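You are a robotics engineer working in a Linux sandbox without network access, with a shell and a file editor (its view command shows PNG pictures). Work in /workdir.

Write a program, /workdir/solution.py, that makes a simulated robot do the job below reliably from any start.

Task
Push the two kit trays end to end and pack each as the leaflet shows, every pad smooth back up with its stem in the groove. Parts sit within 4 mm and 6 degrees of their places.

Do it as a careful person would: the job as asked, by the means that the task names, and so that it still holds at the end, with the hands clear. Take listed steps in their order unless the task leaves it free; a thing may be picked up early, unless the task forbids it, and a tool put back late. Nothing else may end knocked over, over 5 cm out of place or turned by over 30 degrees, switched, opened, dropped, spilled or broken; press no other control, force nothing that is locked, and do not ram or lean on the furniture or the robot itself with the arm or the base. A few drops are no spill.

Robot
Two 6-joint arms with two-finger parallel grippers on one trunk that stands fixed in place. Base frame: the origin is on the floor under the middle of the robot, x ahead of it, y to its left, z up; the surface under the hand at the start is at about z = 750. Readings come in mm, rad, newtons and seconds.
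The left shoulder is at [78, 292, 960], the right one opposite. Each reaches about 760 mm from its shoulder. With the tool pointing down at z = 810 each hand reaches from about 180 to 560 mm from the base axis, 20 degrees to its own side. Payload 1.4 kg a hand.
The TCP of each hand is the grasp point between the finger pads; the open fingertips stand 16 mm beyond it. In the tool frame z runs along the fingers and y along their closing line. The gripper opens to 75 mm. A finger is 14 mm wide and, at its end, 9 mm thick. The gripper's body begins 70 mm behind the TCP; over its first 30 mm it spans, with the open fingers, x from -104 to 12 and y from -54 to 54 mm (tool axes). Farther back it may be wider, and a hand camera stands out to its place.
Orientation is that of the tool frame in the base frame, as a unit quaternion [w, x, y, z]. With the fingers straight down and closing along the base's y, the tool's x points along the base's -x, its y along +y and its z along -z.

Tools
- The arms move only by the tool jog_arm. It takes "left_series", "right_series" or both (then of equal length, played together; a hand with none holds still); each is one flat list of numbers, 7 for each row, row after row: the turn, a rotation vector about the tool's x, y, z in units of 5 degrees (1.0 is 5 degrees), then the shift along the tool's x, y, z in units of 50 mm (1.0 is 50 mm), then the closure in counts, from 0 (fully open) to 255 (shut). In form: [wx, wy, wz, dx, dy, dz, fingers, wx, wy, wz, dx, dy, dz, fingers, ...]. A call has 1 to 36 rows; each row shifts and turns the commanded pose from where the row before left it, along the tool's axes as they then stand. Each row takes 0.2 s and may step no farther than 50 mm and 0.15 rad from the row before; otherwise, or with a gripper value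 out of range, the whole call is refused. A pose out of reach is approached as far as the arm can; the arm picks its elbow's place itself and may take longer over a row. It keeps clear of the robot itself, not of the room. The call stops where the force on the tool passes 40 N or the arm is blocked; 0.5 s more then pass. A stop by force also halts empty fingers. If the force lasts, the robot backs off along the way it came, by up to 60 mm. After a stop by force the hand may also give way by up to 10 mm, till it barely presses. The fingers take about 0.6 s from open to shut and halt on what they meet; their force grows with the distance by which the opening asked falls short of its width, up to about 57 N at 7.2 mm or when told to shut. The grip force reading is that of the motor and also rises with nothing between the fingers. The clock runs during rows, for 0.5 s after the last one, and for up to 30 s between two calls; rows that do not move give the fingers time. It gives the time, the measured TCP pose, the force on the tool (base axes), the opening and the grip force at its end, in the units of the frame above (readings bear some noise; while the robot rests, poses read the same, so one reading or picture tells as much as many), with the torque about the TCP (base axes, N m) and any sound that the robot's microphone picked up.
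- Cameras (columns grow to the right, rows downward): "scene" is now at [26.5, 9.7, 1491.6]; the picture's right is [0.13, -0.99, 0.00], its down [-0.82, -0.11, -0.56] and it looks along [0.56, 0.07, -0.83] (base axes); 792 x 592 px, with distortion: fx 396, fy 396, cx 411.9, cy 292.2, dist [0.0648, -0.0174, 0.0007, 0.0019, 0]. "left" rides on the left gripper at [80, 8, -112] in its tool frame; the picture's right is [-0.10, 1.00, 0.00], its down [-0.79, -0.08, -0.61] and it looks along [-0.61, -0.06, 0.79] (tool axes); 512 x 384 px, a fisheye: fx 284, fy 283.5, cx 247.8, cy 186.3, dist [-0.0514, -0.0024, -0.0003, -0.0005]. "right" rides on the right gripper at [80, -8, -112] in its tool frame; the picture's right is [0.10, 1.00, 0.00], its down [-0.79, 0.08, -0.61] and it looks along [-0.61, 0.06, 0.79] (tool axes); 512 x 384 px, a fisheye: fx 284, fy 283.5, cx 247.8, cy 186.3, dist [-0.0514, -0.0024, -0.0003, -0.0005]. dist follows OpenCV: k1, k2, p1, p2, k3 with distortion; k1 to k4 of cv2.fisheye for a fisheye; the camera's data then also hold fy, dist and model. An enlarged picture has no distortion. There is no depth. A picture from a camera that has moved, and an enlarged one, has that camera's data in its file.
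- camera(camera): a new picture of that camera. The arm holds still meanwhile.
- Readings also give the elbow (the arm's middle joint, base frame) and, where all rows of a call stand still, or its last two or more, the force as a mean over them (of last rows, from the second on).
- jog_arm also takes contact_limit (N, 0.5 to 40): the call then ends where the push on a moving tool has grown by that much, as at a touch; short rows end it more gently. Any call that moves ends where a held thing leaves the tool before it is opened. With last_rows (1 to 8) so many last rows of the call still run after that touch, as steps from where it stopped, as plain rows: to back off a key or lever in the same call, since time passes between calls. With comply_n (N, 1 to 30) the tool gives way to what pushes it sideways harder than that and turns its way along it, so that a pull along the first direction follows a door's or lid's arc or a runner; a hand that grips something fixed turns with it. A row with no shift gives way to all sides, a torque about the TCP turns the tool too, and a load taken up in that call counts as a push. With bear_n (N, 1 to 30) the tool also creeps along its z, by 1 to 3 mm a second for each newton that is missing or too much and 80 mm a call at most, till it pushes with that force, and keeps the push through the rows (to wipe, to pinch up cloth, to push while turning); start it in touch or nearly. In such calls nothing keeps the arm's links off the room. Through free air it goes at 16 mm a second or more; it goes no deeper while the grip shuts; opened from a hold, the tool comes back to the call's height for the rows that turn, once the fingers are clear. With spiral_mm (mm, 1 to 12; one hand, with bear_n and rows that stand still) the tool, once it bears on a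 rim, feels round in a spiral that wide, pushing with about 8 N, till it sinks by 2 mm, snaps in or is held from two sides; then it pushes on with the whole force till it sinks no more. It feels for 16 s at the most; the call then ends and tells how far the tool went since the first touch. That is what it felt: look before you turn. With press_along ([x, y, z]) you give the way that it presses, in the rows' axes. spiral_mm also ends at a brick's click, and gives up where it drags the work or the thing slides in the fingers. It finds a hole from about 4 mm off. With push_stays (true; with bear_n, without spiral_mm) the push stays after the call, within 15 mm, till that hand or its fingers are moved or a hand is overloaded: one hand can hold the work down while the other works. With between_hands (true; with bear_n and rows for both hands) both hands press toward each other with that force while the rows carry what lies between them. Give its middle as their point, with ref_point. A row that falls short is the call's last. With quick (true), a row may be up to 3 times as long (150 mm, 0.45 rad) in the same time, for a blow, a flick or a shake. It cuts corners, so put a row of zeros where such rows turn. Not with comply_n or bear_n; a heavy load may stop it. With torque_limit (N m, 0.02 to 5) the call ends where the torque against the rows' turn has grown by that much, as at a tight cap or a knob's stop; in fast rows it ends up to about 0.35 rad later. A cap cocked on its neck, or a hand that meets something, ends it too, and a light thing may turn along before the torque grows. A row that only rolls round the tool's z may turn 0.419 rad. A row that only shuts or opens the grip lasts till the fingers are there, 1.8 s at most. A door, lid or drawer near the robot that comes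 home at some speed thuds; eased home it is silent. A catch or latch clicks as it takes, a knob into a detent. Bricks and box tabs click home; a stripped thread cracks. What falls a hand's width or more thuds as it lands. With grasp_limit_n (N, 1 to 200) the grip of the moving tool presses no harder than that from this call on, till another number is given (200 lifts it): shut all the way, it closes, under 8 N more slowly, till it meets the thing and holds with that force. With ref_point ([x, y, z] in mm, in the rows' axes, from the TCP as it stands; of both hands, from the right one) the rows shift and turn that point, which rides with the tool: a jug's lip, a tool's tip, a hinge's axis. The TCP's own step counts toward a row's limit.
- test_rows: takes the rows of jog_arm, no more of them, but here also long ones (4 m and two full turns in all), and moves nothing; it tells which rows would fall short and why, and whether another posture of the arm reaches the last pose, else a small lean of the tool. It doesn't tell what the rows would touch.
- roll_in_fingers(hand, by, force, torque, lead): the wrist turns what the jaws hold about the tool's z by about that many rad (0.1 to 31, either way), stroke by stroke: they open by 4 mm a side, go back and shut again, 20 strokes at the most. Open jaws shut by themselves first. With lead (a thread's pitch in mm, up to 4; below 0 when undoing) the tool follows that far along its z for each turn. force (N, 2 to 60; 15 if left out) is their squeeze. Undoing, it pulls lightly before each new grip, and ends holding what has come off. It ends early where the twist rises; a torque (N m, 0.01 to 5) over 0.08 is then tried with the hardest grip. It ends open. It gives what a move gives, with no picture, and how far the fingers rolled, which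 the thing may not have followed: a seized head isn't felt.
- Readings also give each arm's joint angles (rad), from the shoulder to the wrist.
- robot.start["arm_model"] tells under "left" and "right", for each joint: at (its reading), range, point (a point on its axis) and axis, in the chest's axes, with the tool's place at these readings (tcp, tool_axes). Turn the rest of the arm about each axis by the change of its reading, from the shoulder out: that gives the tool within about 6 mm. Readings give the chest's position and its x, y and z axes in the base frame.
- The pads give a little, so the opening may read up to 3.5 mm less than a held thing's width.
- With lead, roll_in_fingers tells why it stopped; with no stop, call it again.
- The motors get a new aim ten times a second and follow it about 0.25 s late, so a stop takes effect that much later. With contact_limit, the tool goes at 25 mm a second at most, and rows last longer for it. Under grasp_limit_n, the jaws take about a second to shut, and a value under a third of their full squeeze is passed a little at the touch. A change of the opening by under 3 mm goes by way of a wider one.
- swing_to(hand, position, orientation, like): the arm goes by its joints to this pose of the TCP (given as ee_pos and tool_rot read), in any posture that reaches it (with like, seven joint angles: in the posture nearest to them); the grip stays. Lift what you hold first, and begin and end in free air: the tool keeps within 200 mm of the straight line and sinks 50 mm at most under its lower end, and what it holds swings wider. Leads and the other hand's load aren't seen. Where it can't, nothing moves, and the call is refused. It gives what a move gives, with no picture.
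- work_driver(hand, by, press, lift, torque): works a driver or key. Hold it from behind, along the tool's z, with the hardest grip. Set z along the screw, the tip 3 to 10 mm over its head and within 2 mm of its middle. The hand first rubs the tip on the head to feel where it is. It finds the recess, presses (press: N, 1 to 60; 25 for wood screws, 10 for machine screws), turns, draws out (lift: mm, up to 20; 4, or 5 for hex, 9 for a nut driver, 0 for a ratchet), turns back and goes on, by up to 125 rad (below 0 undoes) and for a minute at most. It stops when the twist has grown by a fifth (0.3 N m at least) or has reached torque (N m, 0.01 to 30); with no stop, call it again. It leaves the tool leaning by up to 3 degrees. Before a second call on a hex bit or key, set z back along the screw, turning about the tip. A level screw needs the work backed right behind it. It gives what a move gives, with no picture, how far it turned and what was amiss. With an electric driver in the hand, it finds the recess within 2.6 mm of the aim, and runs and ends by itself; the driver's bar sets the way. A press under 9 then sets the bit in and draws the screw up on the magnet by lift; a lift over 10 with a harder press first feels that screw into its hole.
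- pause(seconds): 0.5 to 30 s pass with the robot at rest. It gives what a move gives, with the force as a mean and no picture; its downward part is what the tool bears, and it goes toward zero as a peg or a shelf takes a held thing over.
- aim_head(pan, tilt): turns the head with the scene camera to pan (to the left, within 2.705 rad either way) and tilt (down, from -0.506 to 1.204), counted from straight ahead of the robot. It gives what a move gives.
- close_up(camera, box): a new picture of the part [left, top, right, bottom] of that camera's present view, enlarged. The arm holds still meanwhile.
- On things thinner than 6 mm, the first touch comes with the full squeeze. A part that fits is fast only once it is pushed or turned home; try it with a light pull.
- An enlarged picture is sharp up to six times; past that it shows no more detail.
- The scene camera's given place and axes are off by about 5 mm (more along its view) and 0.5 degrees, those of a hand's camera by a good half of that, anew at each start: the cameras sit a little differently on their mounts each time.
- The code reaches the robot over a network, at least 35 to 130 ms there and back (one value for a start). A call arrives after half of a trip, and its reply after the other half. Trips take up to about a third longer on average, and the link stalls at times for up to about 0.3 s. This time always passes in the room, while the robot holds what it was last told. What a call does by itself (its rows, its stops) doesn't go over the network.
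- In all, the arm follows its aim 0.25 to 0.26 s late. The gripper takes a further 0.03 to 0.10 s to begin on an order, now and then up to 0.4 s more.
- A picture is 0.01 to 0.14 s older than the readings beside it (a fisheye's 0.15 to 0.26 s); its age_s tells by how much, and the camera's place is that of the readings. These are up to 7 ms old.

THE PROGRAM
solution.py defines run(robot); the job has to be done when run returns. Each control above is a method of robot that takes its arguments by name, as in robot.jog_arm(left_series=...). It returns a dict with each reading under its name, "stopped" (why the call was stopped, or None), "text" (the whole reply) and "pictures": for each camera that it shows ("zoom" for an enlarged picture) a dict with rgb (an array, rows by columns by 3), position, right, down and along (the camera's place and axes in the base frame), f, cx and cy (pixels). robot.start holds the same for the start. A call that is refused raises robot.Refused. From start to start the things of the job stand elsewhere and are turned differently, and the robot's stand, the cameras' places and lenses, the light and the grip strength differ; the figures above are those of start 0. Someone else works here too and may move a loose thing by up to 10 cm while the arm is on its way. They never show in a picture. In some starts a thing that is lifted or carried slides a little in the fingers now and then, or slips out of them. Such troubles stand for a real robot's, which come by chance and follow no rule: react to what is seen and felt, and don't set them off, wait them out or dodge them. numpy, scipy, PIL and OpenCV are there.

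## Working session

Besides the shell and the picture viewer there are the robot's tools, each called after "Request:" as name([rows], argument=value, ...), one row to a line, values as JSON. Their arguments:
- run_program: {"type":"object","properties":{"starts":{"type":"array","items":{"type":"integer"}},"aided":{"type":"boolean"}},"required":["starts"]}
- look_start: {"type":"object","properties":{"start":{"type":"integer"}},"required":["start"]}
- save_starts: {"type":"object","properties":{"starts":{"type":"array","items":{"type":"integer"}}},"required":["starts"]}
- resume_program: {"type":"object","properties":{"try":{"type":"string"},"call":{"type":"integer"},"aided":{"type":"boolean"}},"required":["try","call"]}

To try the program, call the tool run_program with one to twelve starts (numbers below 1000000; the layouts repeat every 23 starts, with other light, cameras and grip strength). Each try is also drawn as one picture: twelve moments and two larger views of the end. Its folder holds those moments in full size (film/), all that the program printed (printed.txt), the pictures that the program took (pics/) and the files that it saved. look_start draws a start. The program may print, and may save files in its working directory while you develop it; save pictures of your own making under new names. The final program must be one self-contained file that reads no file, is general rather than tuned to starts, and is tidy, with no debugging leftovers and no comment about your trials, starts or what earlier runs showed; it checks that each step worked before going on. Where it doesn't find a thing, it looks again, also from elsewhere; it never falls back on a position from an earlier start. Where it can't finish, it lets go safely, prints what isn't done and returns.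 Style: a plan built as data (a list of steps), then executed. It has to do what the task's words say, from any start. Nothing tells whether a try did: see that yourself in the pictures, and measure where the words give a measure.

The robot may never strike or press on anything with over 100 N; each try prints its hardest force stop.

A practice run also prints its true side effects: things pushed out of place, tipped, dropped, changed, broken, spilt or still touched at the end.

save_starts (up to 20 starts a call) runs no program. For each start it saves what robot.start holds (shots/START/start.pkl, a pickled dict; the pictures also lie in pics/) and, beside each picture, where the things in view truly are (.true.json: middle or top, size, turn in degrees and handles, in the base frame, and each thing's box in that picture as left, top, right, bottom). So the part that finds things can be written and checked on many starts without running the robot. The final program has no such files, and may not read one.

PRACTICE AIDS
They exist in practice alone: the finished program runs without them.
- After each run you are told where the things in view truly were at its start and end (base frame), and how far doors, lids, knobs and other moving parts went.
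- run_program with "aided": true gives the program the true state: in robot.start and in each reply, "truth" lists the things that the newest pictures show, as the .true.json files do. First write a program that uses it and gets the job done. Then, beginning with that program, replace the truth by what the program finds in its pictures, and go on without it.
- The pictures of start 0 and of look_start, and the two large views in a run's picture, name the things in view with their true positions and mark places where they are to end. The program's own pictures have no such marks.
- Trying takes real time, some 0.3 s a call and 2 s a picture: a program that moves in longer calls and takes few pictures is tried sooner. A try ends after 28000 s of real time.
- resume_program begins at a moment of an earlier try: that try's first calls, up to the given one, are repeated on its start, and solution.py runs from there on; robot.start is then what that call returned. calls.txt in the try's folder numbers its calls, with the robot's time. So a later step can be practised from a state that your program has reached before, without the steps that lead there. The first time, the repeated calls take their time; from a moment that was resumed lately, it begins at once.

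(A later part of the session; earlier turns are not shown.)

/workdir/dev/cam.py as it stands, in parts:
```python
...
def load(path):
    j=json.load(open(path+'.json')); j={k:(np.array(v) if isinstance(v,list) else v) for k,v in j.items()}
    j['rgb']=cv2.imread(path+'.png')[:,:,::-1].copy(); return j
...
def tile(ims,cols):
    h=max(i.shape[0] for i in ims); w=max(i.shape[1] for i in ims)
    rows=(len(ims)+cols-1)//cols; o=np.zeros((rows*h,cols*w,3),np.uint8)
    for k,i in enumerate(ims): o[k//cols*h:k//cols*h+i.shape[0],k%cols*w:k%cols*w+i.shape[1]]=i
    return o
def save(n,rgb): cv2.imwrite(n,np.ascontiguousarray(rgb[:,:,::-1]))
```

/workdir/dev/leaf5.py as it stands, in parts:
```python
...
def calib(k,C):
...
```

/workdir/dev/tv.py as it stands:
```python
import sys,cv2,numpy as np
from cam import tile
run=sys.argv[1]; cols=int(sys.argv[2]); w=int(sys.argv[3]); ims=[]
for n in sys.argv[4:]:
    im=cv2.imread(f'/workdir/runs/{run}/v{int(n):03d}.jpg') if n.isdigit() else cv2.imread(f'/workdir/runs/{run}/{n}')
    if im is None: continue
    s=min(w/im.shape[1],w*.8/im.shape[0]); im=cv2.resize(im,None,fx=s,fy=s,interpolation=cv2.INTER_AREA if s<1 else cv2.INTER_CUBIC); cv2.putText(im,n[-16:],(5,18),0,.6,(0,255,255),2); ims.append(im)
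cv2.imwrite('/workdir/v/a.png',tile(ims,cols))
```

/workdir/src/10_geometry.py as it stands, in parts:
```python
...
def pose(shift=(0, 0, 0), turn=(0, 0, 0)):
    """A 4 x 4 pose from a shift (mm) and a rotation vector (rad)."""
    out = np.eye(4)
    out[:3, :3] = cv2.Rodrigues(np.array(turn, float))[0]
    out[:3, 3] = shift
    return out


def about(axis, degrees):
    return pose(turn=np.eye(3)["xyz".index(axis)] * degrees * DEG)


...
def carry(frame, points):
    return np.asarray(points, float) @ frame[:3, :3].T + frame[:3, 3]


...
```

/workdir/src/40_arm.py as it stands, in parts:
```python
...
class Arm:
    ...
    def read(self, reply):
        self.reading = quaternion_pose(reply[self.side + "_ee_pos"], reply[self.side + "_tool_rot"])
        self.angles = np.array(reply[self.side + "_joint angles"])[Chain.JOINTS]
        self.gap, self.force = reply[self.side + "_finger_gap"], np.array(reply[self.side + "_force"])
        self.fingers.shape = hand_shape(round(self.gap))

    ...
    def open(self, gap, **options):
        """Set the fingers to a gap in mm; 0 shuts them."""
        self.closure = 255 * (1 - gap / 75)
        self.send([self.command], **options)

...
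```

```bash
cd /workdir; ls runs/029_start14 | head -100 | tr '\n' ' '; ls runs/007_start15/pics | sed -n '130,170p' | tr '\n' ' '; cat dev/leaf3.py; cat dev/leaf5.py; cat dev/places.py; cat shots/14/pics/000_scene.true.json | head -c 5000
```

```text
calls.txt end_L.jpg end_R.jpg film film.png pics printed.txt solution.py state_10_359.pkl state_11_390.pkl state_9_332.pkl v001.jpg v002.jpg v003.jpg v004.jpg v005.jpg v006.jpg v007.jpg v008.jpg v009.jpg v010.jpg v011.jpg v012.jpg v013.jpg v014.jpg from leaf2 import *
PL={'post':(POST,pose((-10.6,2.3,53.3))@about('y',-3)),
 'link':(LINK,flat(44.7,-39.8,73,0)),
 'pad':(PAD,flat(14.0,-27.8,95,0)),
 'pouch':(POUCH,flat(-26,-77,72,-90)),
 'cable':(CABLE,pose((13,87.5,66))@about('y',0))}
if os.path.exists('places.py'): exec(open('places.py').read())
def overlay(im,proj,eye,gam=1):
    im=np.ascontiguousarray(im)
    for n,(sh,f) in PL.items():
        for s in ([sh]+([Shape([x],'') for x in sh.solids[2:]] if n in('cable','post') else [Shape([block((-33,33),(-.1,.1),(0,30))],'')] if n=='pouch' else [])):
            p,_=outline(s,inverse(eye)@f,1.5)
            for q in proj(carry(f,p)): cv2.circle(im,tuple((q*16).astype(int)),20,(255,0,0) if s is sh else (0,255,255),-1,cv2.LINE_AA,4)
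    return im
top=cv2.imread('../v/above_raw.png')[:,:,::-1].copy()
eye=pose((0,0,1e5))@about('x',180)
save('../v/a.png',overlay(top,lambda P:np.c_[(125-P[:,1])*6,(80-P[:,0])*6],eye))
# paper plane from the top view panel
p=load('../runs/007_start15/pics/072_zoom'); K=lambda p:np.array([[-p['f'],0,511-p['cx']],[0,-p['f'],511-p['cy']],[0,0,1]])
h=fitH(G(72),[(124,124),(382,196),(362,393),(94,304)]); M=np.linalg.inv(K(p))@h
print('aspect',np.linalg.norm(M[:,0])/np.linalg.norm(M[:,1]),'skew',M[:,0]@M[:,1]/np.linalg.norm(M[:,0])/np.linalg.norm(M[:,1]))
def panel(k,C):
    q=load(f'../runs/007_start15/pics/0{k}_zoom'); g=K(q)@M   # paper -> pixels
    hh=fitH(G(k),C,use=lambda R:(R[:,3]>.5)|((R[:,3]>-.5)&(R[:,4]>0)&(R[:,0]>-50))|((R[:,4]<0)&(R[:,0]>20)))
    R=ringpts(); R=R[(R[:,3]>.5)|((R[:,3]>-.5)&(R[:,4]>0)&(R[:,0]>-50))|((R[:,4]<0)&(R[:,0]>20))]
    paper=H(np.linalg.inv(g),H(hh,R)); A=np.linalg.lstsq(np.c_[R[:,:2],np.ones(len(R))],paper,rcond=None)[0].T
    return g,A
g=K(load('../runs/007_start15/pics/073_zoom'))@M
# refine as a scaled orthographic view with upright z
im=G(73).astype(float).mean(2); R=ringpts(); R=R[(R[:,3]>.1)|(R[:,3]<-.1)|((R[:,4]<0)&(R[:,0]>20))|(R[:,0]>45)]; R[:,2]=np.where(R[:,3]>.3,101.8,np.where(R[:,3]<-.3,97.5,100))
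def cam(x):
    az,el,s=x[:3]; right=np.array([np.sin(az),-np.cos(az),0]); fw=np.array([np.cos(az)*np.cos(el),np.sin(az)*np.cos(el),-np.sin(el)]); up=np.cross(right,fw)
    return lambda P:H(g,np.c_[s*(P@up)+x[3],-s*(P@right)+x[4]]),right,fw,up
C=np.array([(418,66),(1380,600),(1090,1196),(118,604)])/4.5+(90,60)
x=least_squares(lambda x:(cam(x)[0](np.array([(73.5,117.5,101),(73.5,-117.5,101),(-73.5,-117.5,101),(-73.5,117.5,101)]))-C).ravel(),[.3,.8,1,0,0],bounds=([-1,.2,.3,-2e3,-2e3],[1,1.5,3,2e3,2e3])).x; print(x)
for reach in(2,1.5,1.5):
    pr=cam(x)[0]; a=pr(R[:,:3]); t=pr(R[:,:3]+np.c_[R[:,4],-R[:,3],0*R[:,3]]*.01)-a; n=t[:,::-1]*(1,-1); n/=np.linalg.norm(n,axis=1)[:,None]
    o=np.arange(-reach,reach+.01,.1); X=a[:,None]+o[None,:,None]*n[:,None]; v=map_coordinates(im,[X[...,1],X[...,0]],order=3); tg=a+n*o[v.argmin(1)][:,None]
    Z=R[:,:3]
    r=least_squares(lambda x:((cam(x)[0](Z)-tg)*n).sum(1),x,loss='cauchy',f_scale=.3); x=r.x
print(x[:2]/DEG,x[2:],np.median(np.abs(r.fun)))
pr,right,fw,up=cam(x); eye=frame_of([right,-up,fw],-fw*1e5)
S=4.5; im=(255*(cv2.resize(G(73)[60:400,90:420],None,fx=S,fy=S,interpolation=cv2.INTER_CUBIC)/255.)**.65).astype('u1')
PL['tray']=(TRAY,np.eye(4))
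im=overlay(im,lambda P:(pr(P)-(90,60)+.5)*S-.5,eye)
c=np.array([(-56,-72,0),(-56,-100,0)])
for q in (pr(c)-(90,60)+.5)*S: cv2.circle(im,tuple(q.astype(int)),4,(0,0,255),-1)
save('../v/b.png',im)
exec(open('leaf3.py').read())
def calib(k,C):
    global g
    g=K(load(f'../runs/007_start15/pics/0{k}_zoom'))@M; im=G(k).astype(float).mean(2)
    full=lambda y:np.r_[15*DEG,52*DEG,y]
    y=least_squares(lambda y:(cam(full(y))[0](np.array([(73.5,117.5,101),(73.5,-117.5,101),(-73.5,-117.5,101),(-73.5,117.5,101)]))-C).ravel(),[1,0,0]).x
    for reach in(2,1.5,1.5):
        pr=cam(full(y))[0]; a=pr(R[:,:3]); t=pr(R[:,:3]+np.c_[R[:,4],-R[:,3],0*R[:,3]]*.01)-a; n=t[:,::-1]*(1,-1); n/=np.linalg.norm(n,axis=1)[:,None]
        o=np.arange(-reach,reach+.01,.1); X=a[:,None]+o[None,:,None]*n[:,None]; v=map_coordinates(im,[X[...,1],X[...,0]],order=3); tg=a+n*o[v.argmin(1)][:,None]
        r=least_squares(lambda y:((cam(full(y))[0](R[:,:3])-tg)*n).sum(1),y,loss='cauchy',f_scale=.3); y=r.x
    print(k,y,np.median(np.abs(r.fun))); return cam(full(y))[0]
pr=calib(75,np.array([(318,118),(1510,590),(1268,1165),(72,645)])/4.5+(60,50))
loc=lambda px:(np.array(px)-(1320,0)+.5)/11-.5+(285,140)
for n,q in(('far top',(1735,150)),('near top',(1500,845)),('near bottom',(1512,1005))):
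    r=least_squares(lambda z:pr(np.array([[z[0],-77,z[1]]]))[0]-loc(q),[0,150]); print(n,r.x)
    for X in (7,-59,-62): r=least_squares(lambda z:pr(np.array([[X,-77,z[0]]]))[0]-loc(q),[150]); print('   ',X,r.x,r.fun)
q=(np.array([(1135,712),(1121,975)])+.5)/4.5-.5+(60,50)
for p in q: r=least_squares(lambda z:pr(np.array([[-26,-77,z[0]]]))[0]-p,[150]); print('arrow',r.x,r.fun)
im=G(79); save('../v/a.png',cv2.resize((255*(im[30:360,90:410]/255.)**.65).astype('u1'),None,fx=4.5,fy=4.5,interpolation=cv2.INTER_CUBIC))
save('../v/b.png',np.hstack([cv2.resize((255*(G(74)[95:250,150:260]/255.)**.65).astype('u1'),None,fx=8,fy=8,interpolation=cv2.INTER_CUBIC),cv2.resize(cv2.imread('../v/above_raw.png')[60:680,60:400,::-1],None,fx=2,fy=2,interpolation=cv2.INTER_CUBIC)]))
PL['pouch']=(POUCH,flat(-26,-77,72,0))
PL['cable']=(CABLE,pose((13.5,87,66))@about('y',10))
{"time_s": 0.0, "things": [{"name": "kit post", "centre": [568.0, 99.0, 804.0], "size": [92.0, 107.0, 199.0], "yaw": 0.0, "tilt": 90, "foot_top_z": [753.0, 854.0], "box": [345, 224, 418, 271]}, {"name": "kit link arm", "centre": [341.0, -391.0, 764.0], "size": [109.0, 19.0, 16.0], "yaw": -90.0, "tilt": 0, "foot_top_z": [756.0, 772.0], "box": [555, 332, 605, 344]}, {"name": "kit charging pad", "centre": [367.0, 382.0, 788.0], "size": [86.0, 123.0, 8.0], "yaw": -79.0, "tilt": 0, "foot_top_z": [784.0, 792.0], "box": [239, 294, 280, 342]}, {"name": "kit screw pouch", "centre": [546.0, -399.0, 771.0], "size": [66.0, 30.0, 6.0], "yaw": -92.0, "tilt": 90, "foot_top_z": [756.0, 786.0], "box": [560, 263, 580, 271]}, {"name": "kit cable bundle", "centre": [439.0, -395.0, 764.0], "size": [91.0, 29.0, 17.0], "yaw": -94.0, "tilt": 0, "foot_top_z": [756.0, 773.0], "box": [554, 296, 593, 308]}, {"name": "kit tray", "centre": [397.0, -136.0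, 801.0], "size": [235.0, 147.0, 103.0], "yaw": -80.0, "tilt": 0, "foot_top_z": [750.0, 853.0], "box": [422, 269, 536, 343]}, {"name": "kit post", "centre": [568.0, -146.0, 804.0], "size": [92.0, 107.0, 199.0], "yaw": 0.0, "tilt": 90, "foot_top_z": [753.0, 854.0], "box": [434, 225, 493, 269]}, {"name": "kit link arm", "centre": [389.0, -393.0, 764.0], "size": [109.0, 19.0, 16.0], "yaw": -93.0, "tilt": 0, "foot_top_z": [756.0, 772.0], "box": [551, 313, 600, 327]}, {"name": "kit charging pad", "centre": [511.0, 402.0, 788.0], "size": [86.0, 123.0, 8.0], "yaw": -84.0, "tilt": 0, "foot_top_z": [784.0, 792.0], "box": [247, 250, 285, 290]}, {"name": "kit screw pouch", "centre": [596.0, -401.0, 771.0], "size": [66.0, 30.0, 6.0], "yaw": -92.0, "tilt": 90, "foot_top_z": [756.0, 786.0], "box": [554, 248, 576, 257]}, {"name": "kit cable bundle", "centre": [495.0, -397.0, 764.0], "size": [91.0, 29.0, 17.0], "yaw": -91.0, "tilt": 0, "foot_top_z": [756.0, 773.0], "box": [555, 279, 588, 289]}, {"name": "kit tray", "centre": [401.0, 154.0, 801.0], "size": [235.0, 147.0, 103.0], "yaw": 90.0, "tilt": 0, "foot_top_z": [750.0, 853.0], "box": [296, 268, 403, 337]}, {"name": "post rest", "centre": [558.0, -25.0, 775.0], "size": [460.0, 80.0, 50.0], "yaw": -90.0, "tilt": 0, "foot_top_z": [750.0, 800.0], "box": [345, 254, 493, 278]}, {"name": "pad rest", "centre": [439.0, 392.0, 767.0], "size": [100.0, 285.0, 34.0], "yaw": -82.0, "tilt": 0, "foot_top_z": [750.0, 784.0], "box": [240, 280, 289, 352]}, {"name": "small parts board", "centre": [461.0, -396.0, 759.0], "size": [130.0, 300.0, 18.0], "yaw": -92.0, "tilt": 0, "foot_top_z": [750.0, 768.0], "box": [546, 252, 610, 354]}, {"name": "leaflet", "centre": [718.0, -10.0, 1017.0], "size": [420.0, 193.0, 265.0], "yaw": -91.0, "tilt": 0, "foot_top_z":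 [884.0, 1149.0], "box": [326, 65, 530, 217]}]}
```

View /workdir/start0/pics/000_scene.png

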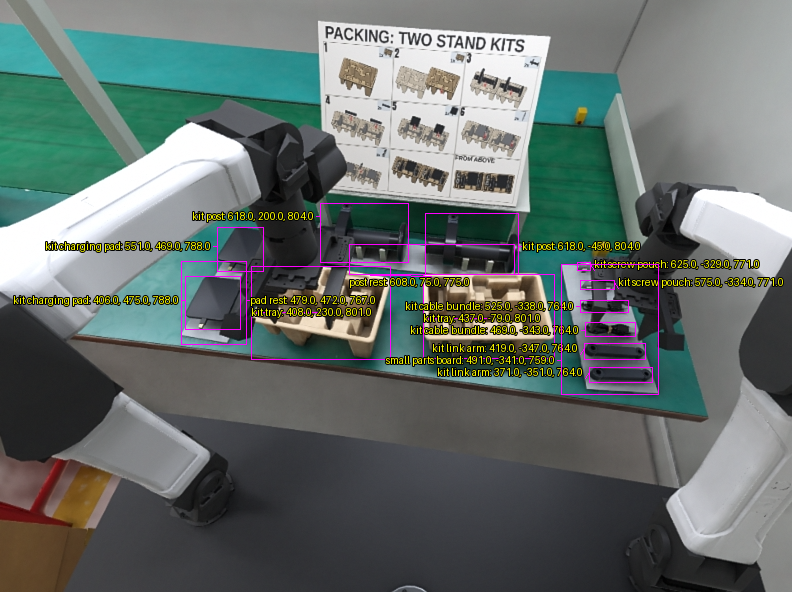

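```bash
cd /workdir/dev; cat leaf2.py | head -30; python - <<'E'
import cv2,numpy as np
from cam import tile
ims=[]
for k in (71,72,73,74,75,76,77,78,79):
    im=cv2.imread(f'../runs/007_start15/pics/0{k}_zoom.png')[::-1,::-1]
    im=(255*(im/255.)**.65).astype('u1').copy(); cv2.putText(im,str(k),(5,20),0,.7,(0,0,255),2); ims.append(im)
cv2.imwrite('../v/a.png',tile(ims,3))
E
```

```text
from S import *
from scipy.optimize import least_squares
from scipy.ndimage import map_coordinates
def ringpts(z=100.5):
    P=[];
    for x in np.linspace(-60,60,25): P+=[(x,117.5,z,0,1),(x,-117.5,z,0,-1)]
    for y in np.linspace(-104,104,40): P+=[(73.5,y,z,1,0),(-73.5,y,z,-1,0)]
    for sx in(-1,1):
        for sy in(-1,1):
            for a in np.linspace(.1,1.47,6): P.append((sx*(63+10.5*np.cos(a)),sy*(107+10.5*np.sin(a)),z,sx*np.cos(a),sy*np.sin(a)))
    return np.array(P)
def H(h,P): q=np.c_[P[:,:2],np.ones(len(P))]@h.T; return q[:,:2]/q[:,2:]
def fitH(im,C,offs=(0,),use=None):
    g=im.astype(float).mean(2); R=ringpts()
    if use is not None: R=R[use(R)]
    h=cv2.getPerspectiveTransform(np.array([(73.5,117.5),(73.5,-117.5),(-73.5,-117.5),(-73.5,117.5)],'f4'),np.array(C,'f4'))
    for reach in(4,3,2,1.5):
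        a=H(h,R); n=H(h,R[:,:2]+R[:,3:]*.01)-a; t=H(h,R[:,:2]+R[:,[4,3]]*(1,-1)*.01)-a; nn=t[:,::-1]*(1,-1); nn*=np.sign((nn*n).sum(1))[:,None]; n=nn/np.linalg.norm(nn,axis=1)[:,None]
        o=np.arange(-reach,reach+.01,.1); X=a[:,None]+o[None,:,None]*n[:,None]; v=map_coordinates(g,[X[...,1],X[...,0]],order=3); tg=a+n*o[v.argmin(1)][:,None]
        r=least_squares(lambda x:((H(np.r_[x,1].reshape(3,3),R)-tg)*n).sum(1),(h/h[2,2]).ravel()[:8],loss='cauchy',f_scale=.3,x_scale=[1,1,100,1,1,100,1e-3,1e-3]); h=np.r_[r.x,1].reshape(3,3)
    print('res',np.median(np.abs(r.fun))); return h
G=lambda k:load(f'/workdir/runs/007_start15/pics/0{k}_zoom')['rgb'][::-1,::-1].copy()
if __name__=='__main__':
    S=6; out=[]
    for k,C in((71,[(107,165),(370,234),(364,428),(91,336)]),(72,[(124,124),(382,196),(362,393),(94,304)])):
        im=G(k); h=fitH(im,C)
        U,V=np.meshgrid(np.arange(125,-125,-1/S),np.arange(80,-80,-1/S)); uv=H(h,np.c_[V.ravel(),U.ravel()]).reshape(*U.shape,2).astype('f4')
        out.append(cv2.remap(im,uv[...,0],uv[...,1],cv2.INTER_CUBIC))
    o=(255*((out[0]/255.+out[1]/255.)/2)**0.6).astype(np.uint8); save('/workdir/v/above_raw.png',o)
    save('/workdir/v/a.png',np.vstack(out))
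```

View /workdir/v/a.png

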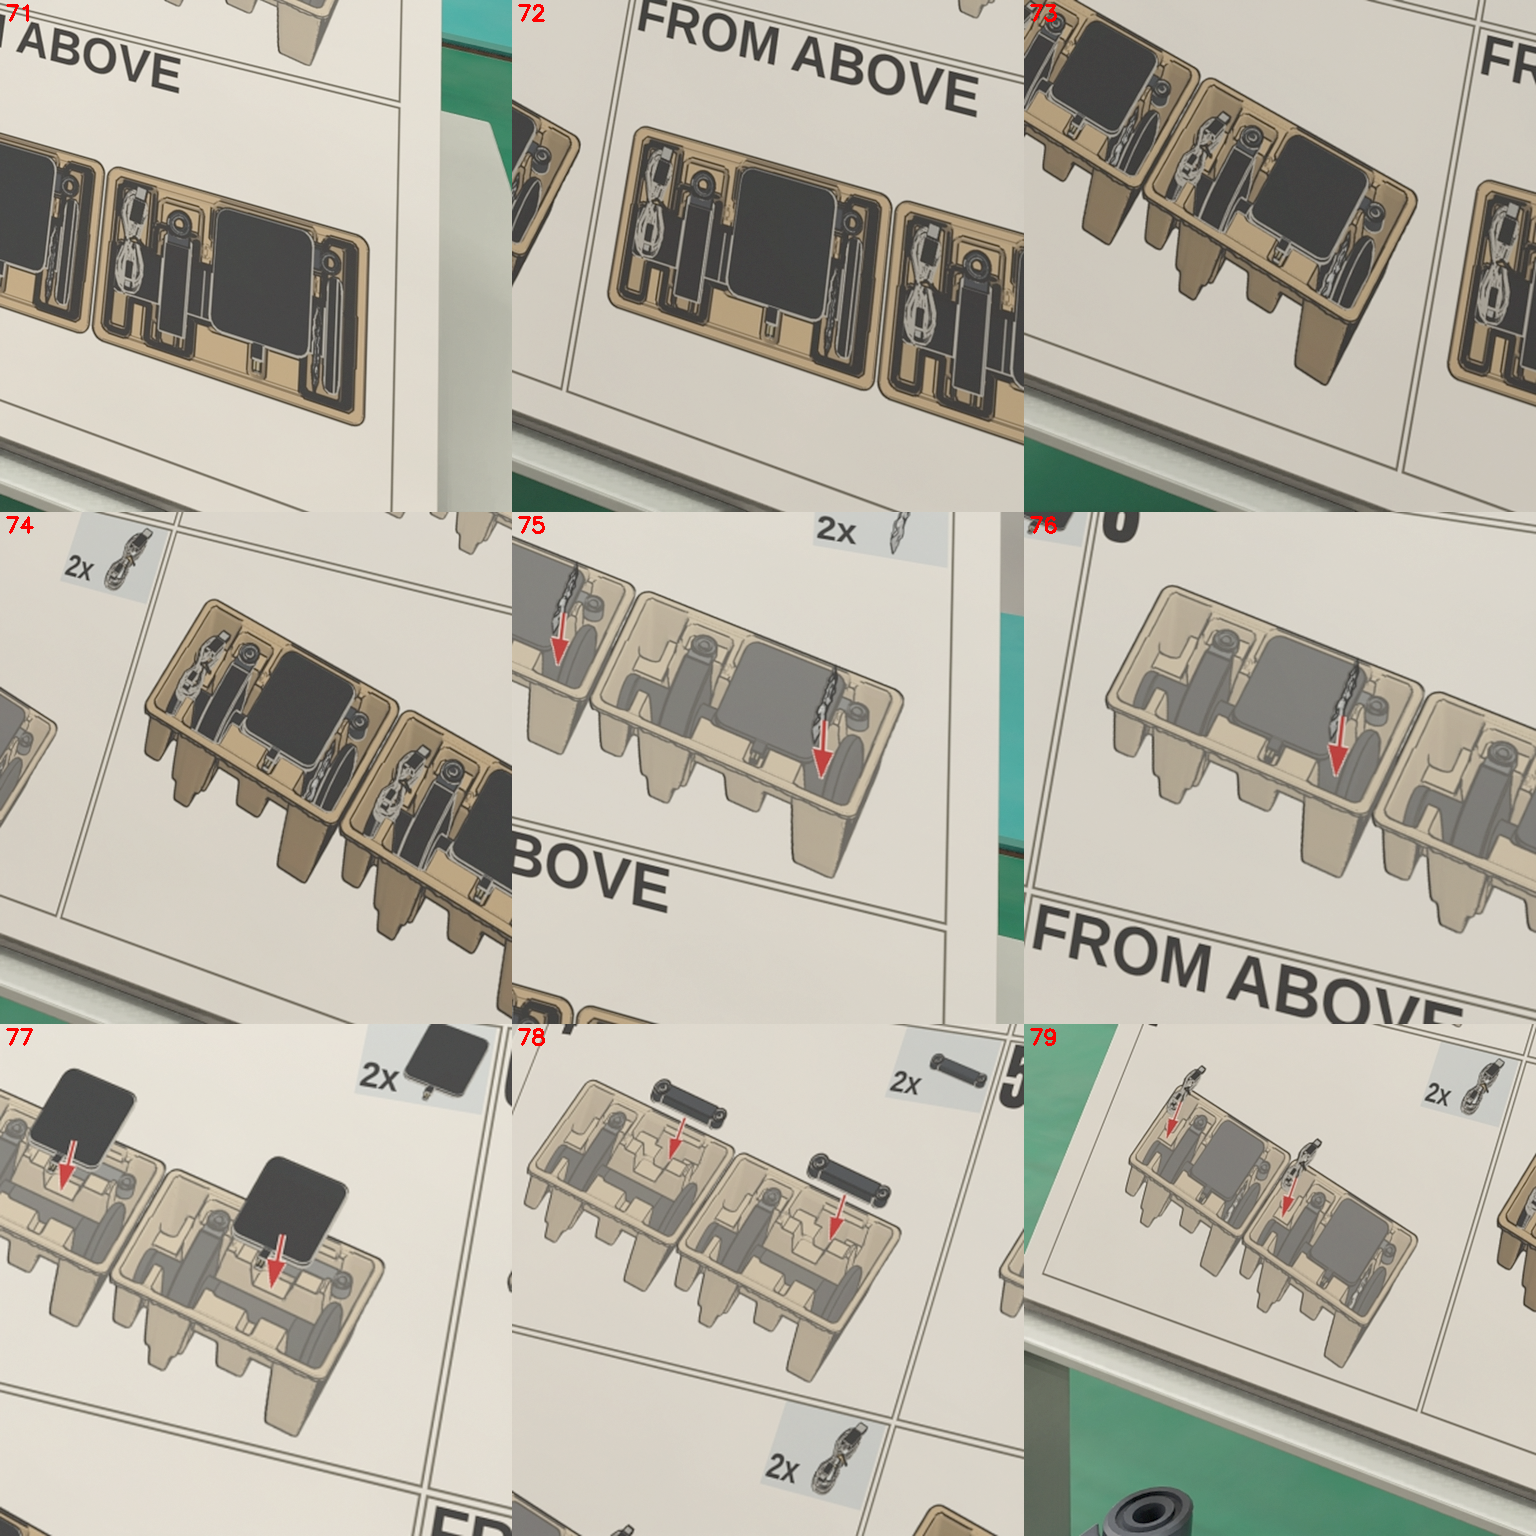

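```bash
cd /workdir/dev; cat > leaf6.py <<'E'
exec(open('leaf5.py').read().split("loc=lambda")[0])
pr75=pr
g=K(load('../runs/007_start15/pics/073_zoom'))@M; 
pr73=calib(73,np.array([(418,66),(1380,600),(1090,1196),(118,604)])/4.5+(90,60))
out=[]
for k,(x0,y0),z0 in ((75,(285,135),None),(73,(285,215),0)):
    pr=calib(k,{75:np.array([(318,118),(1510,590),(1268,1165),(72,645)])/4.5+(60,50),73:np.array([(418,66),(1380,600),(1090,1196),(118,604)])/4.5+(90,60)}[k])
    S=10
    base=(255*(cv2.resize(G(k)[y0:y0+110,x0:x0+55],None,fx=S,fy=S,interpolation=cv2.INTER_CUBIC)/255.)**.6).astype('u1')
    out.append(base)
    for pitch in (0,11,18) if k==75 else (11,):
        im=base.copy(); dz=90 if k==75 else 0
        f=pose((-27.3,-77,84.5+dz))@about('y',-pitch)
        P=carry(f,[(-33,0,-15),(33,0,-15),(33,0,15),(-33,0,15)])
        cv2.polylines(im,[(((pr(P)-(x0,y0)+.5)*S-.5)*16).astype(np.int32)],True,(255,0,0),1,cv2.LINE_AA,4); out.append(im)
save('../v/a.png',tile(out,3))
E
python leaf6.py
```

```text
res 0.012747284077313816
aspect 1.001304816077009 skew 0.0012151654782041113
[  0.25   0.92   0.96 -42.93 291.17]
[15.03 51.85] [  0.96 -44.57 292.09] 0.10886426566239764
75 [   0.92  267.85 -225.81] 0.1098286407381946
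73 [  0.96 -44.34 291.98] 0.16569506928543934
75 [   0.92  267.85 -225.81] 0.1098286407381946
73 [  0.96 -44.34 291.98] 0.16569506928543934
```

View /workdir/v/a.png

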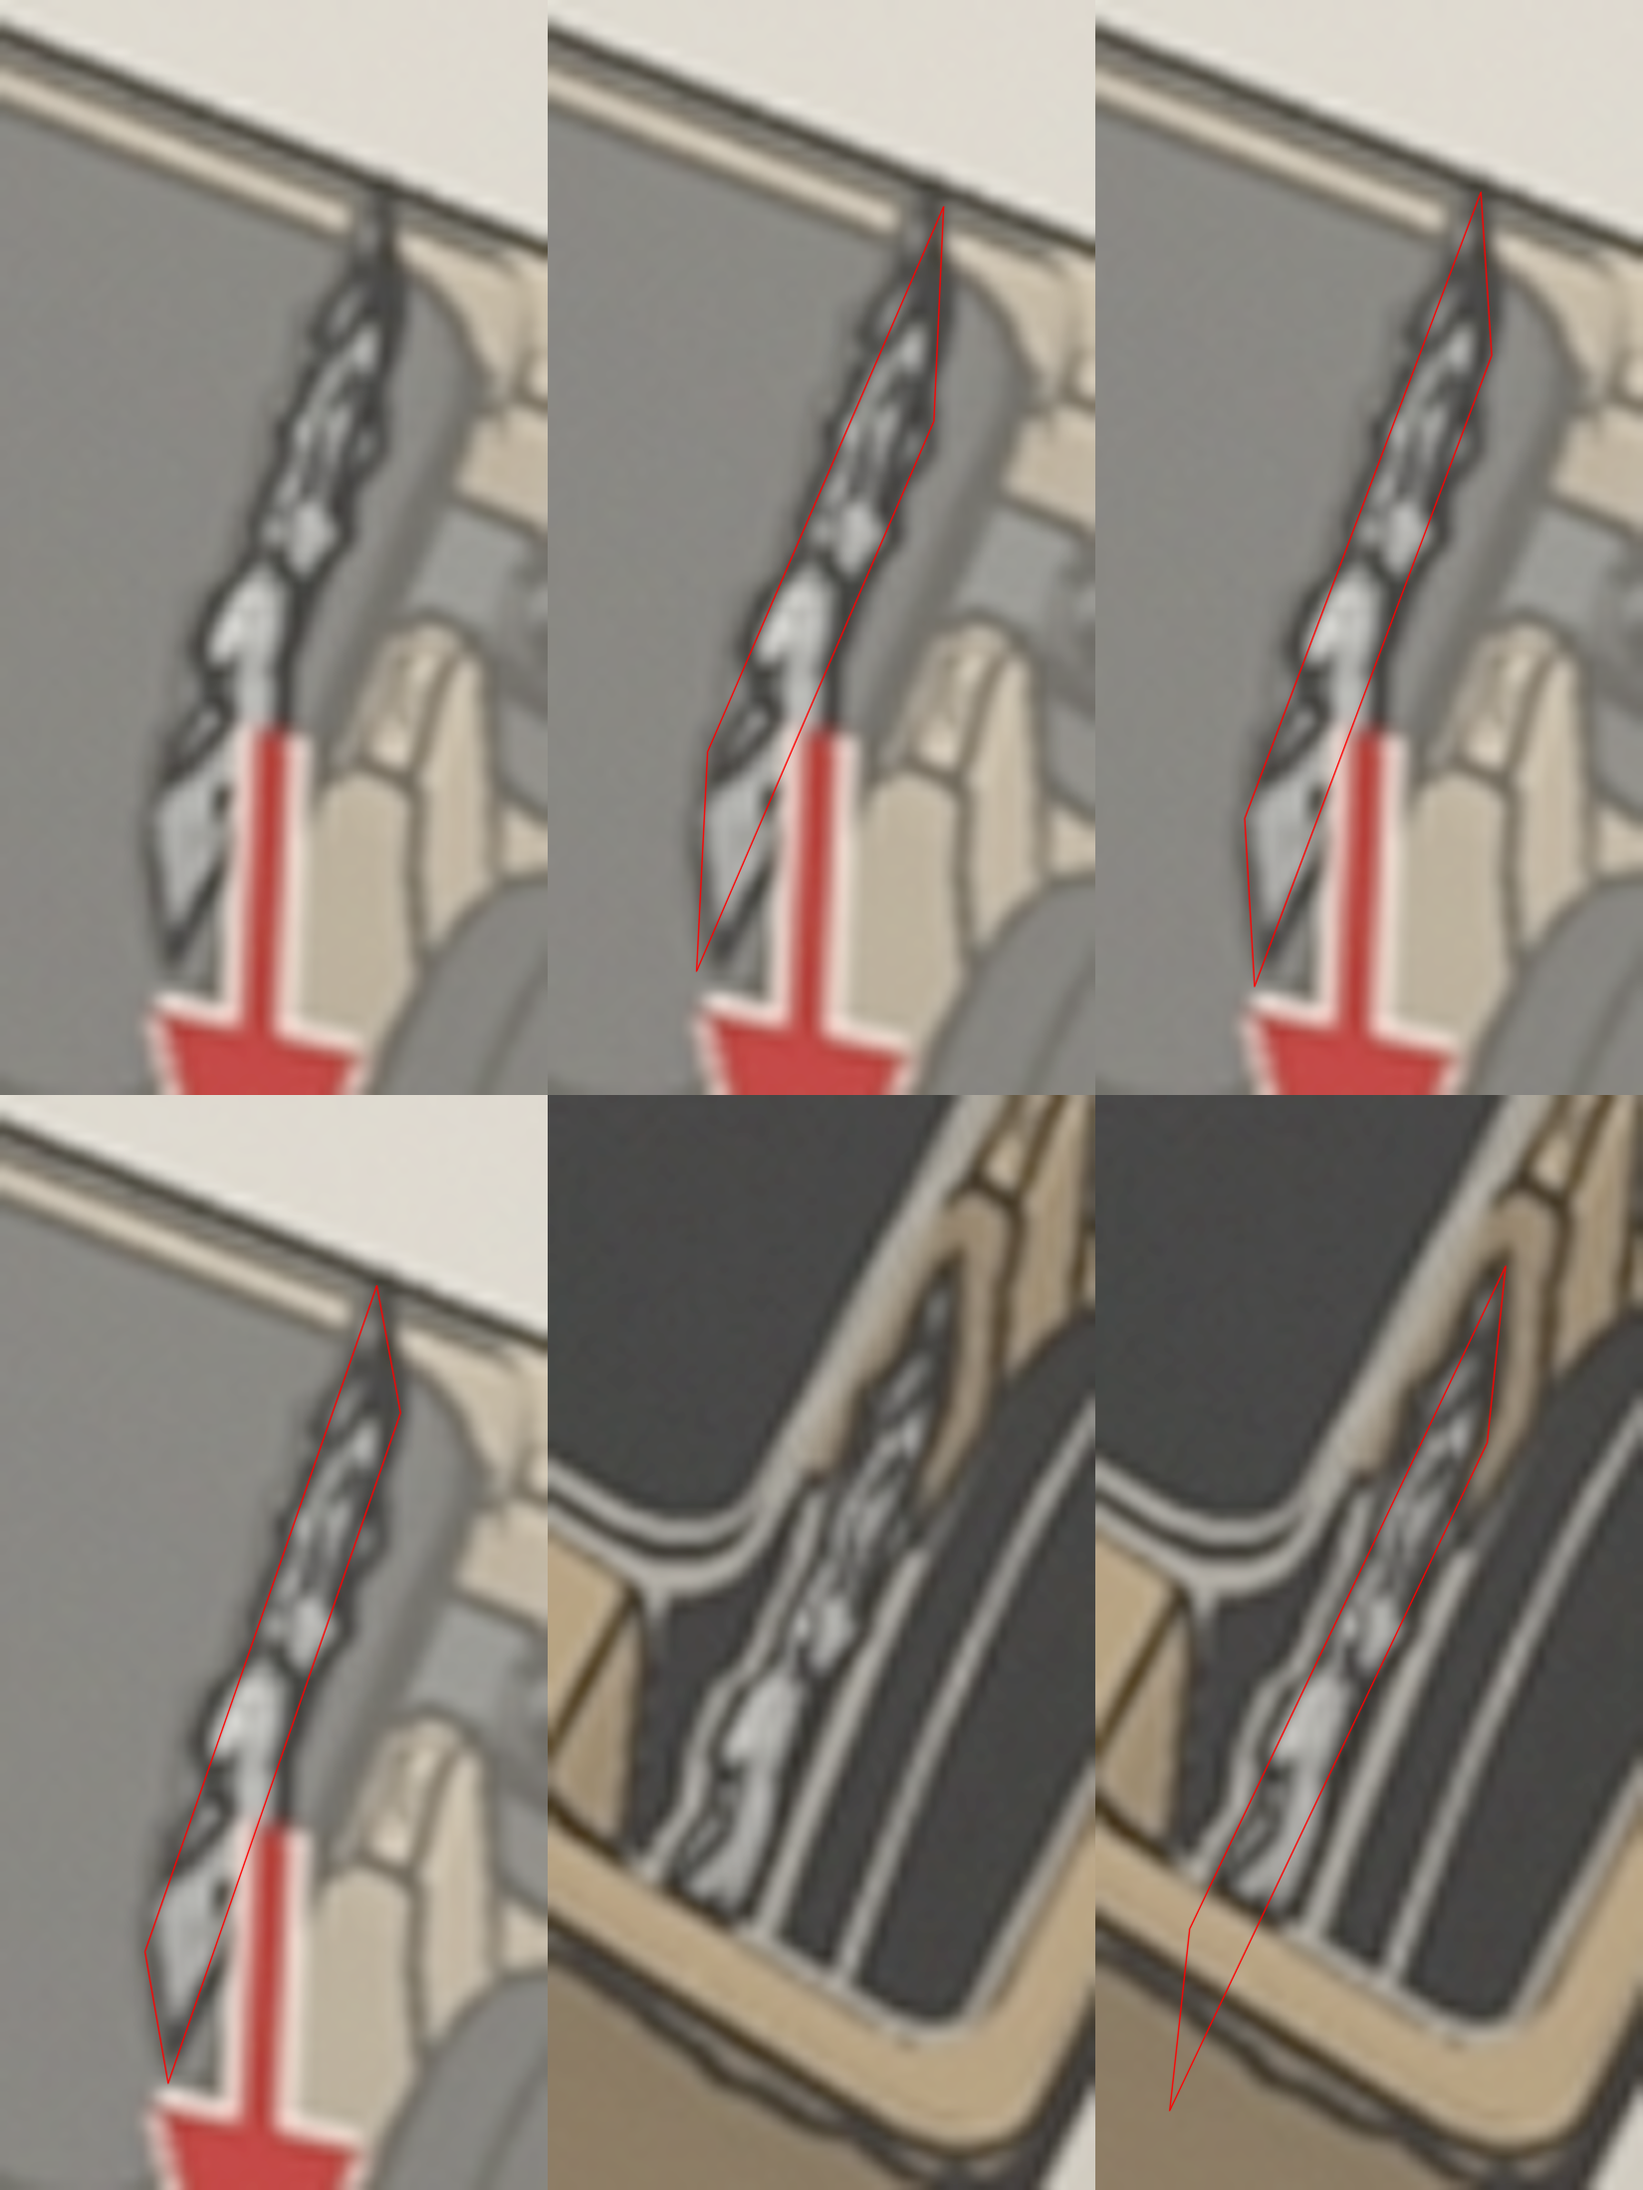

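```bash
cd /workdir; cat runs/029_start14/printed.txt | cut -c1-200; grep -E "release|belief|TRUE screw" runs/02[78]_start14/printed.txt | cut -c1-220
```

```text
== 9 pack a pouch into the left tray call 332 t 0 real 0
 pick pouch 2 right room 37 at [544.0, -404.2, 756.0, 0.5, -0.4, -93.8] grip [23.1, 0.0, 40.4, 0.0, -20.0, 0.0]
  v1 r pouch 2: True 0.62/0.59 L82 d=[-0.2, 0.3, -0.1, 0.0, -0.2, -0.3]
  v2 r pouch 2: True 0.17/0.71 L77 d=[-0.1, -1.7, -0.2, 0.1, -0.0, -0.0]
  settle r x1 [-0.6, 0.6, -0.2, -0.1, -0.2, -0.1]
  settle r x2 [-0.7, 0.4, 0.3, 0.0, 0.4, 0.1]
  open 0: gap 4.7 force 18.2 hand moved [3.0, -0.2, 0.5, -0.1, -0.6, -0.1]
  lifted gap 4.7 F [-0.7  0.5 -1.3] lead [  0.8 -17.4  -4.4   5.4   1.6   0.3] bias [-0.2 -1.9  1.6 -2.2  0.9 -2.7] band [ 3.9 14.8  7.5  5.5  6.6  5.1]
  v3 r pouch 2: True 0.55/0.67 L64 d=[-0.5, 0.1, -1.4, -0.0, -0.9, -0.3]
  v3 r tray 1: True 0.90 L508 d=[-1.7, 0.8, 0.0, 0.0, 0.3, 0.3]
  v4 s pouch 2: None 0.00 L0 d=[0.0, 0.0, 0.0, 0.0, 0.0, 0.0]
  v4 s tray 1: True 0.78/0.96 L532 d=[0.0, 0.0, -0.0, -0.0, -0.0, 0.0]
    belief [-26.9 -80.  153.6] minus truth [-3.5 -1.4  0.6] yaw -1.0 tilt 89 z [130. 175.]
  settle r x1 [0.3, 0.1, 2.0, -0.2, -0.0, -0.3]
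  v5 r pouch 2: True 0.64/0.63 L64 d=[-0.2, 0.0, -0.2, -0.0, -0.1, -0.1]
  v5 r tray 1: True 0.94 L564 d=[0.2, -0.4, 0.2, 0.0, -0.1, 0.0]
  v6 s pouch 2: None 0.00 L0 d=[0.0, 0.0, 0.0, 0.0, 0.0, 0.0]
  v6 s tray 1: True 0.79/0.98 L520 d=[0.0, 0.0, -0.0, -0.0, -0.0, 0.0]
    belief [-28.6 -76.7 131.9] minus truth [-3.3 -1.1  0.9] yaw 0.0 tilt 89 z [110. 153.]
  settle r x2 [-0.5, 0.5, 1.1, -0.1, -0.1, 0.0]
  settle r x3 [0.1, -0.3, -1.2, -0.0, 0.1, -0.0]
  settle r x1 [-0.5, 0.2, -0.0, 0.5, -0.3, -0.1]
  release at [-1.0, 1.4, 7.2, 0.1, -0.0, 0.1] F [-1.5 -1.6  0.9] lead [  5.4  10.4  11.9 -11.    4.8  -2.1] bias [ 5.2 -2.1 -0.  -5.  -0.6  2.7]
  open 10: gap 10.0 force 0.1 hand moved [-0.1, 0.0, 0.0, 0.0, -0.0, 0.0]
  v7 r tray 1: True 0.78/0.82 L492 d=[-0.7, 0.6, -0.4, -0.1, 0.2, 0.2]
  v7 r pouch 2: True 0.66 L50 d=[0.1, -0.3, 0.1, 0.3, -0.2, 1.4]
 PACKED pouch 2 off [0.1, -0.3, 0.1, 0.3, -0.2, 1.4] tray [399.0, 149.2, 750.1, 0.1, 0.0, -0.5]
    belief [-27.3 -77.4  84.6] minus truth [ 0.  -1.8 -1.4] yaw 0.0 tilt 90 z [ 60. 111.]
== 10 pack a pouch into the right tray call 359 t 540 real 54
 pick pouch 1 right room 15 at [594.1, -407.0, 756.0, 0.5, -0.4, -93.7] grip [23.1, -1.8, 40.3, 5.9, -20.0, -1.0]
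  v8 r pouch 1: True 0.69 L78 d=[1.4, -0.4, 0.7, -0.0, -0.2, -0.1]
  v9 r pouch 1: True 0.92 L77 d=[0.1, -1.1, -0.1, 0.0, -0.1, -0.2]
  settle r x6 [1.2, 0.0, 0.6, -0.0, -0.3, 0.2]
  settle r x1 [-0.1, -1.0, -1.0, -0.1, -0.3, -0.3]
  open 0: gap 5.3 force 18.0 hand moved [-0.2, -0.3, -1.5, 0.1, -0.1, 0.2]
  lifted gap 5.3 F [-0.3 -0.4 -2.7] lead [ -2.2  -6.8 -22.6  14.8   2.7  -2.3] bias [ 0.4  2.9  1.3 -1.1  0.6  0.8] band [ 3.2 12.4  6.7  5.8  5.4  4.5]
  v10 r pouch 1: True 0.58/0.58 L65 d=[0.1, 1.0, 0.0, 0.2, -0.2, -0.5]
  v10 r tray 2: True 0.70/0.84 L480 d=[-3.6, 1.7, 3.6, 0.6, 0.3, 0.4]
  v11 s pouch 1: False 0.40/0.00 L63 d=[-0.1, 0.1, -0.1, 0.0, 0.2, 0.2]
  v11 s tray 2: True 0.56/0.96 L524 d=[0.3, -0.0, 0.0, 0.0, -0.0, 0.0]
    belief [-25.6 -77.3 153.3] minus truth [ 0.8  0.2 -1.7] yaw -1.0 tilt 90 z [134. 176.]
  settle r x1 [-0.8, -1.1, -0.6, -0.3, 0.2, -0.0]
  v12 r pouch 1: True 0.55/0.55 L64 d=[0.1, 0.1, -0.1, 0.0, -0.1, 0.2]
  v12 r tray 2: True 0.62/0.77 L584 d=[-0.2, -0.8, -0.2, -0.2, 0.7, 0.0]
  v13 s pouch 1: True 0.72 L65 d=[-0.6, -0.2, 0.6, -0.0, 0.4, 0.0]
  v13 s tray 2: True 0.66/0.97 L516 d=[0.2, -0.0, 0.0, 0.0, -0.0, 0.0]
    belief [-31.3 -78.  130. ] minus truth [-0.9 -0.6 -1. ] yaw 0.0 tilt 90 z [110. 152.]
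  settle r x3 [-0.5, 0.5, 1.1, 0.1, 0.0, 0.2]
  settle r x3 [0.1, 0.5, -0.1, 0.0, -0.0, -0.1]
  settle r x1 [-0.8, -0.7, 0.5, 0.1, 0.2, -0.2]
  release at [0.2, -1.0, 7.9, 0.1, -0.3, 0.1] F [1.3 0.2 2.6] lead [  9.7  20.1   6.9 -11.3   7.9   0.5] bias [  3.7   4.4   4.7 -11.    1.1   0.5]
  open 10: gap 10.6 force 0.1 hand moved [0.0, -0.0, -0.9, -0.2, -0.0, -0.1]
  v14 r tray 2: True 0.85 L492 d=[-2.4, 0.2, 2.9, 0.3, 0.2, 0.3]
  v14 r pouch 1: True 0.71 L59 d=[0.2, -1.2, 0.1, 1.3, -0.1, -0.8]
 PACKED pouch 1 off [0.2, -1.1, 0.1, 1.3, -0.1, -0.8] tray [396.4, -86.4, 749.7, -0.0, 0.2, -0.5]
    belief [-27.2 -78.5  84.6] minus truth [-0.8 -0.9 -0.4] yaw 0.0 tilt 90 z [ 62. 109.]
 TRUE post tray 151.0 [-2.  0. 55.] yaw -2.0 tilt 90 z [  7. 102.]
 TRUE link arm tray -84.0 [ 46.3 -38.8  82. ] yaw -90.0 tilt 0 z [74. 90.]
 TRUE charging pad tray 151.0 [  4.5 -27.1  99. ] yaw -91.0 tilt 0 z [ 95. 103.]
 TRUE screw pouch tray 151.0 [-27.3 -75.5  86. ] yaw 0.0 tilt 90 z [ 60. 111.]
 TRUE post tray -84.0 [-0.9  5.  55. ] yaw -1.0 tilt 90 z [  7. 102.]
 TRUE link arm tray 151.0 [ 44.3 -39.8  82. ] yaw -92.0 tilt 0 z [73. 90.]
 TRUE charging pad tray -84.0 [  4.5 -29.1  99. ] yaw -91.0 tilt 0 z [ 95. 103.]
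 TRUE screw pouch tray -84.0 [-26.4 -77.6  85. ] yaw 0.0 tilt 90 z [ 62. 109.]
== end call 394 t 596 real 118
```

```bash
cd /workdir/dev; python tv.py 029_start14 3 600 1 2 3 8 9 10 13 14 end_L.jpg
```

```text
(no output)
```

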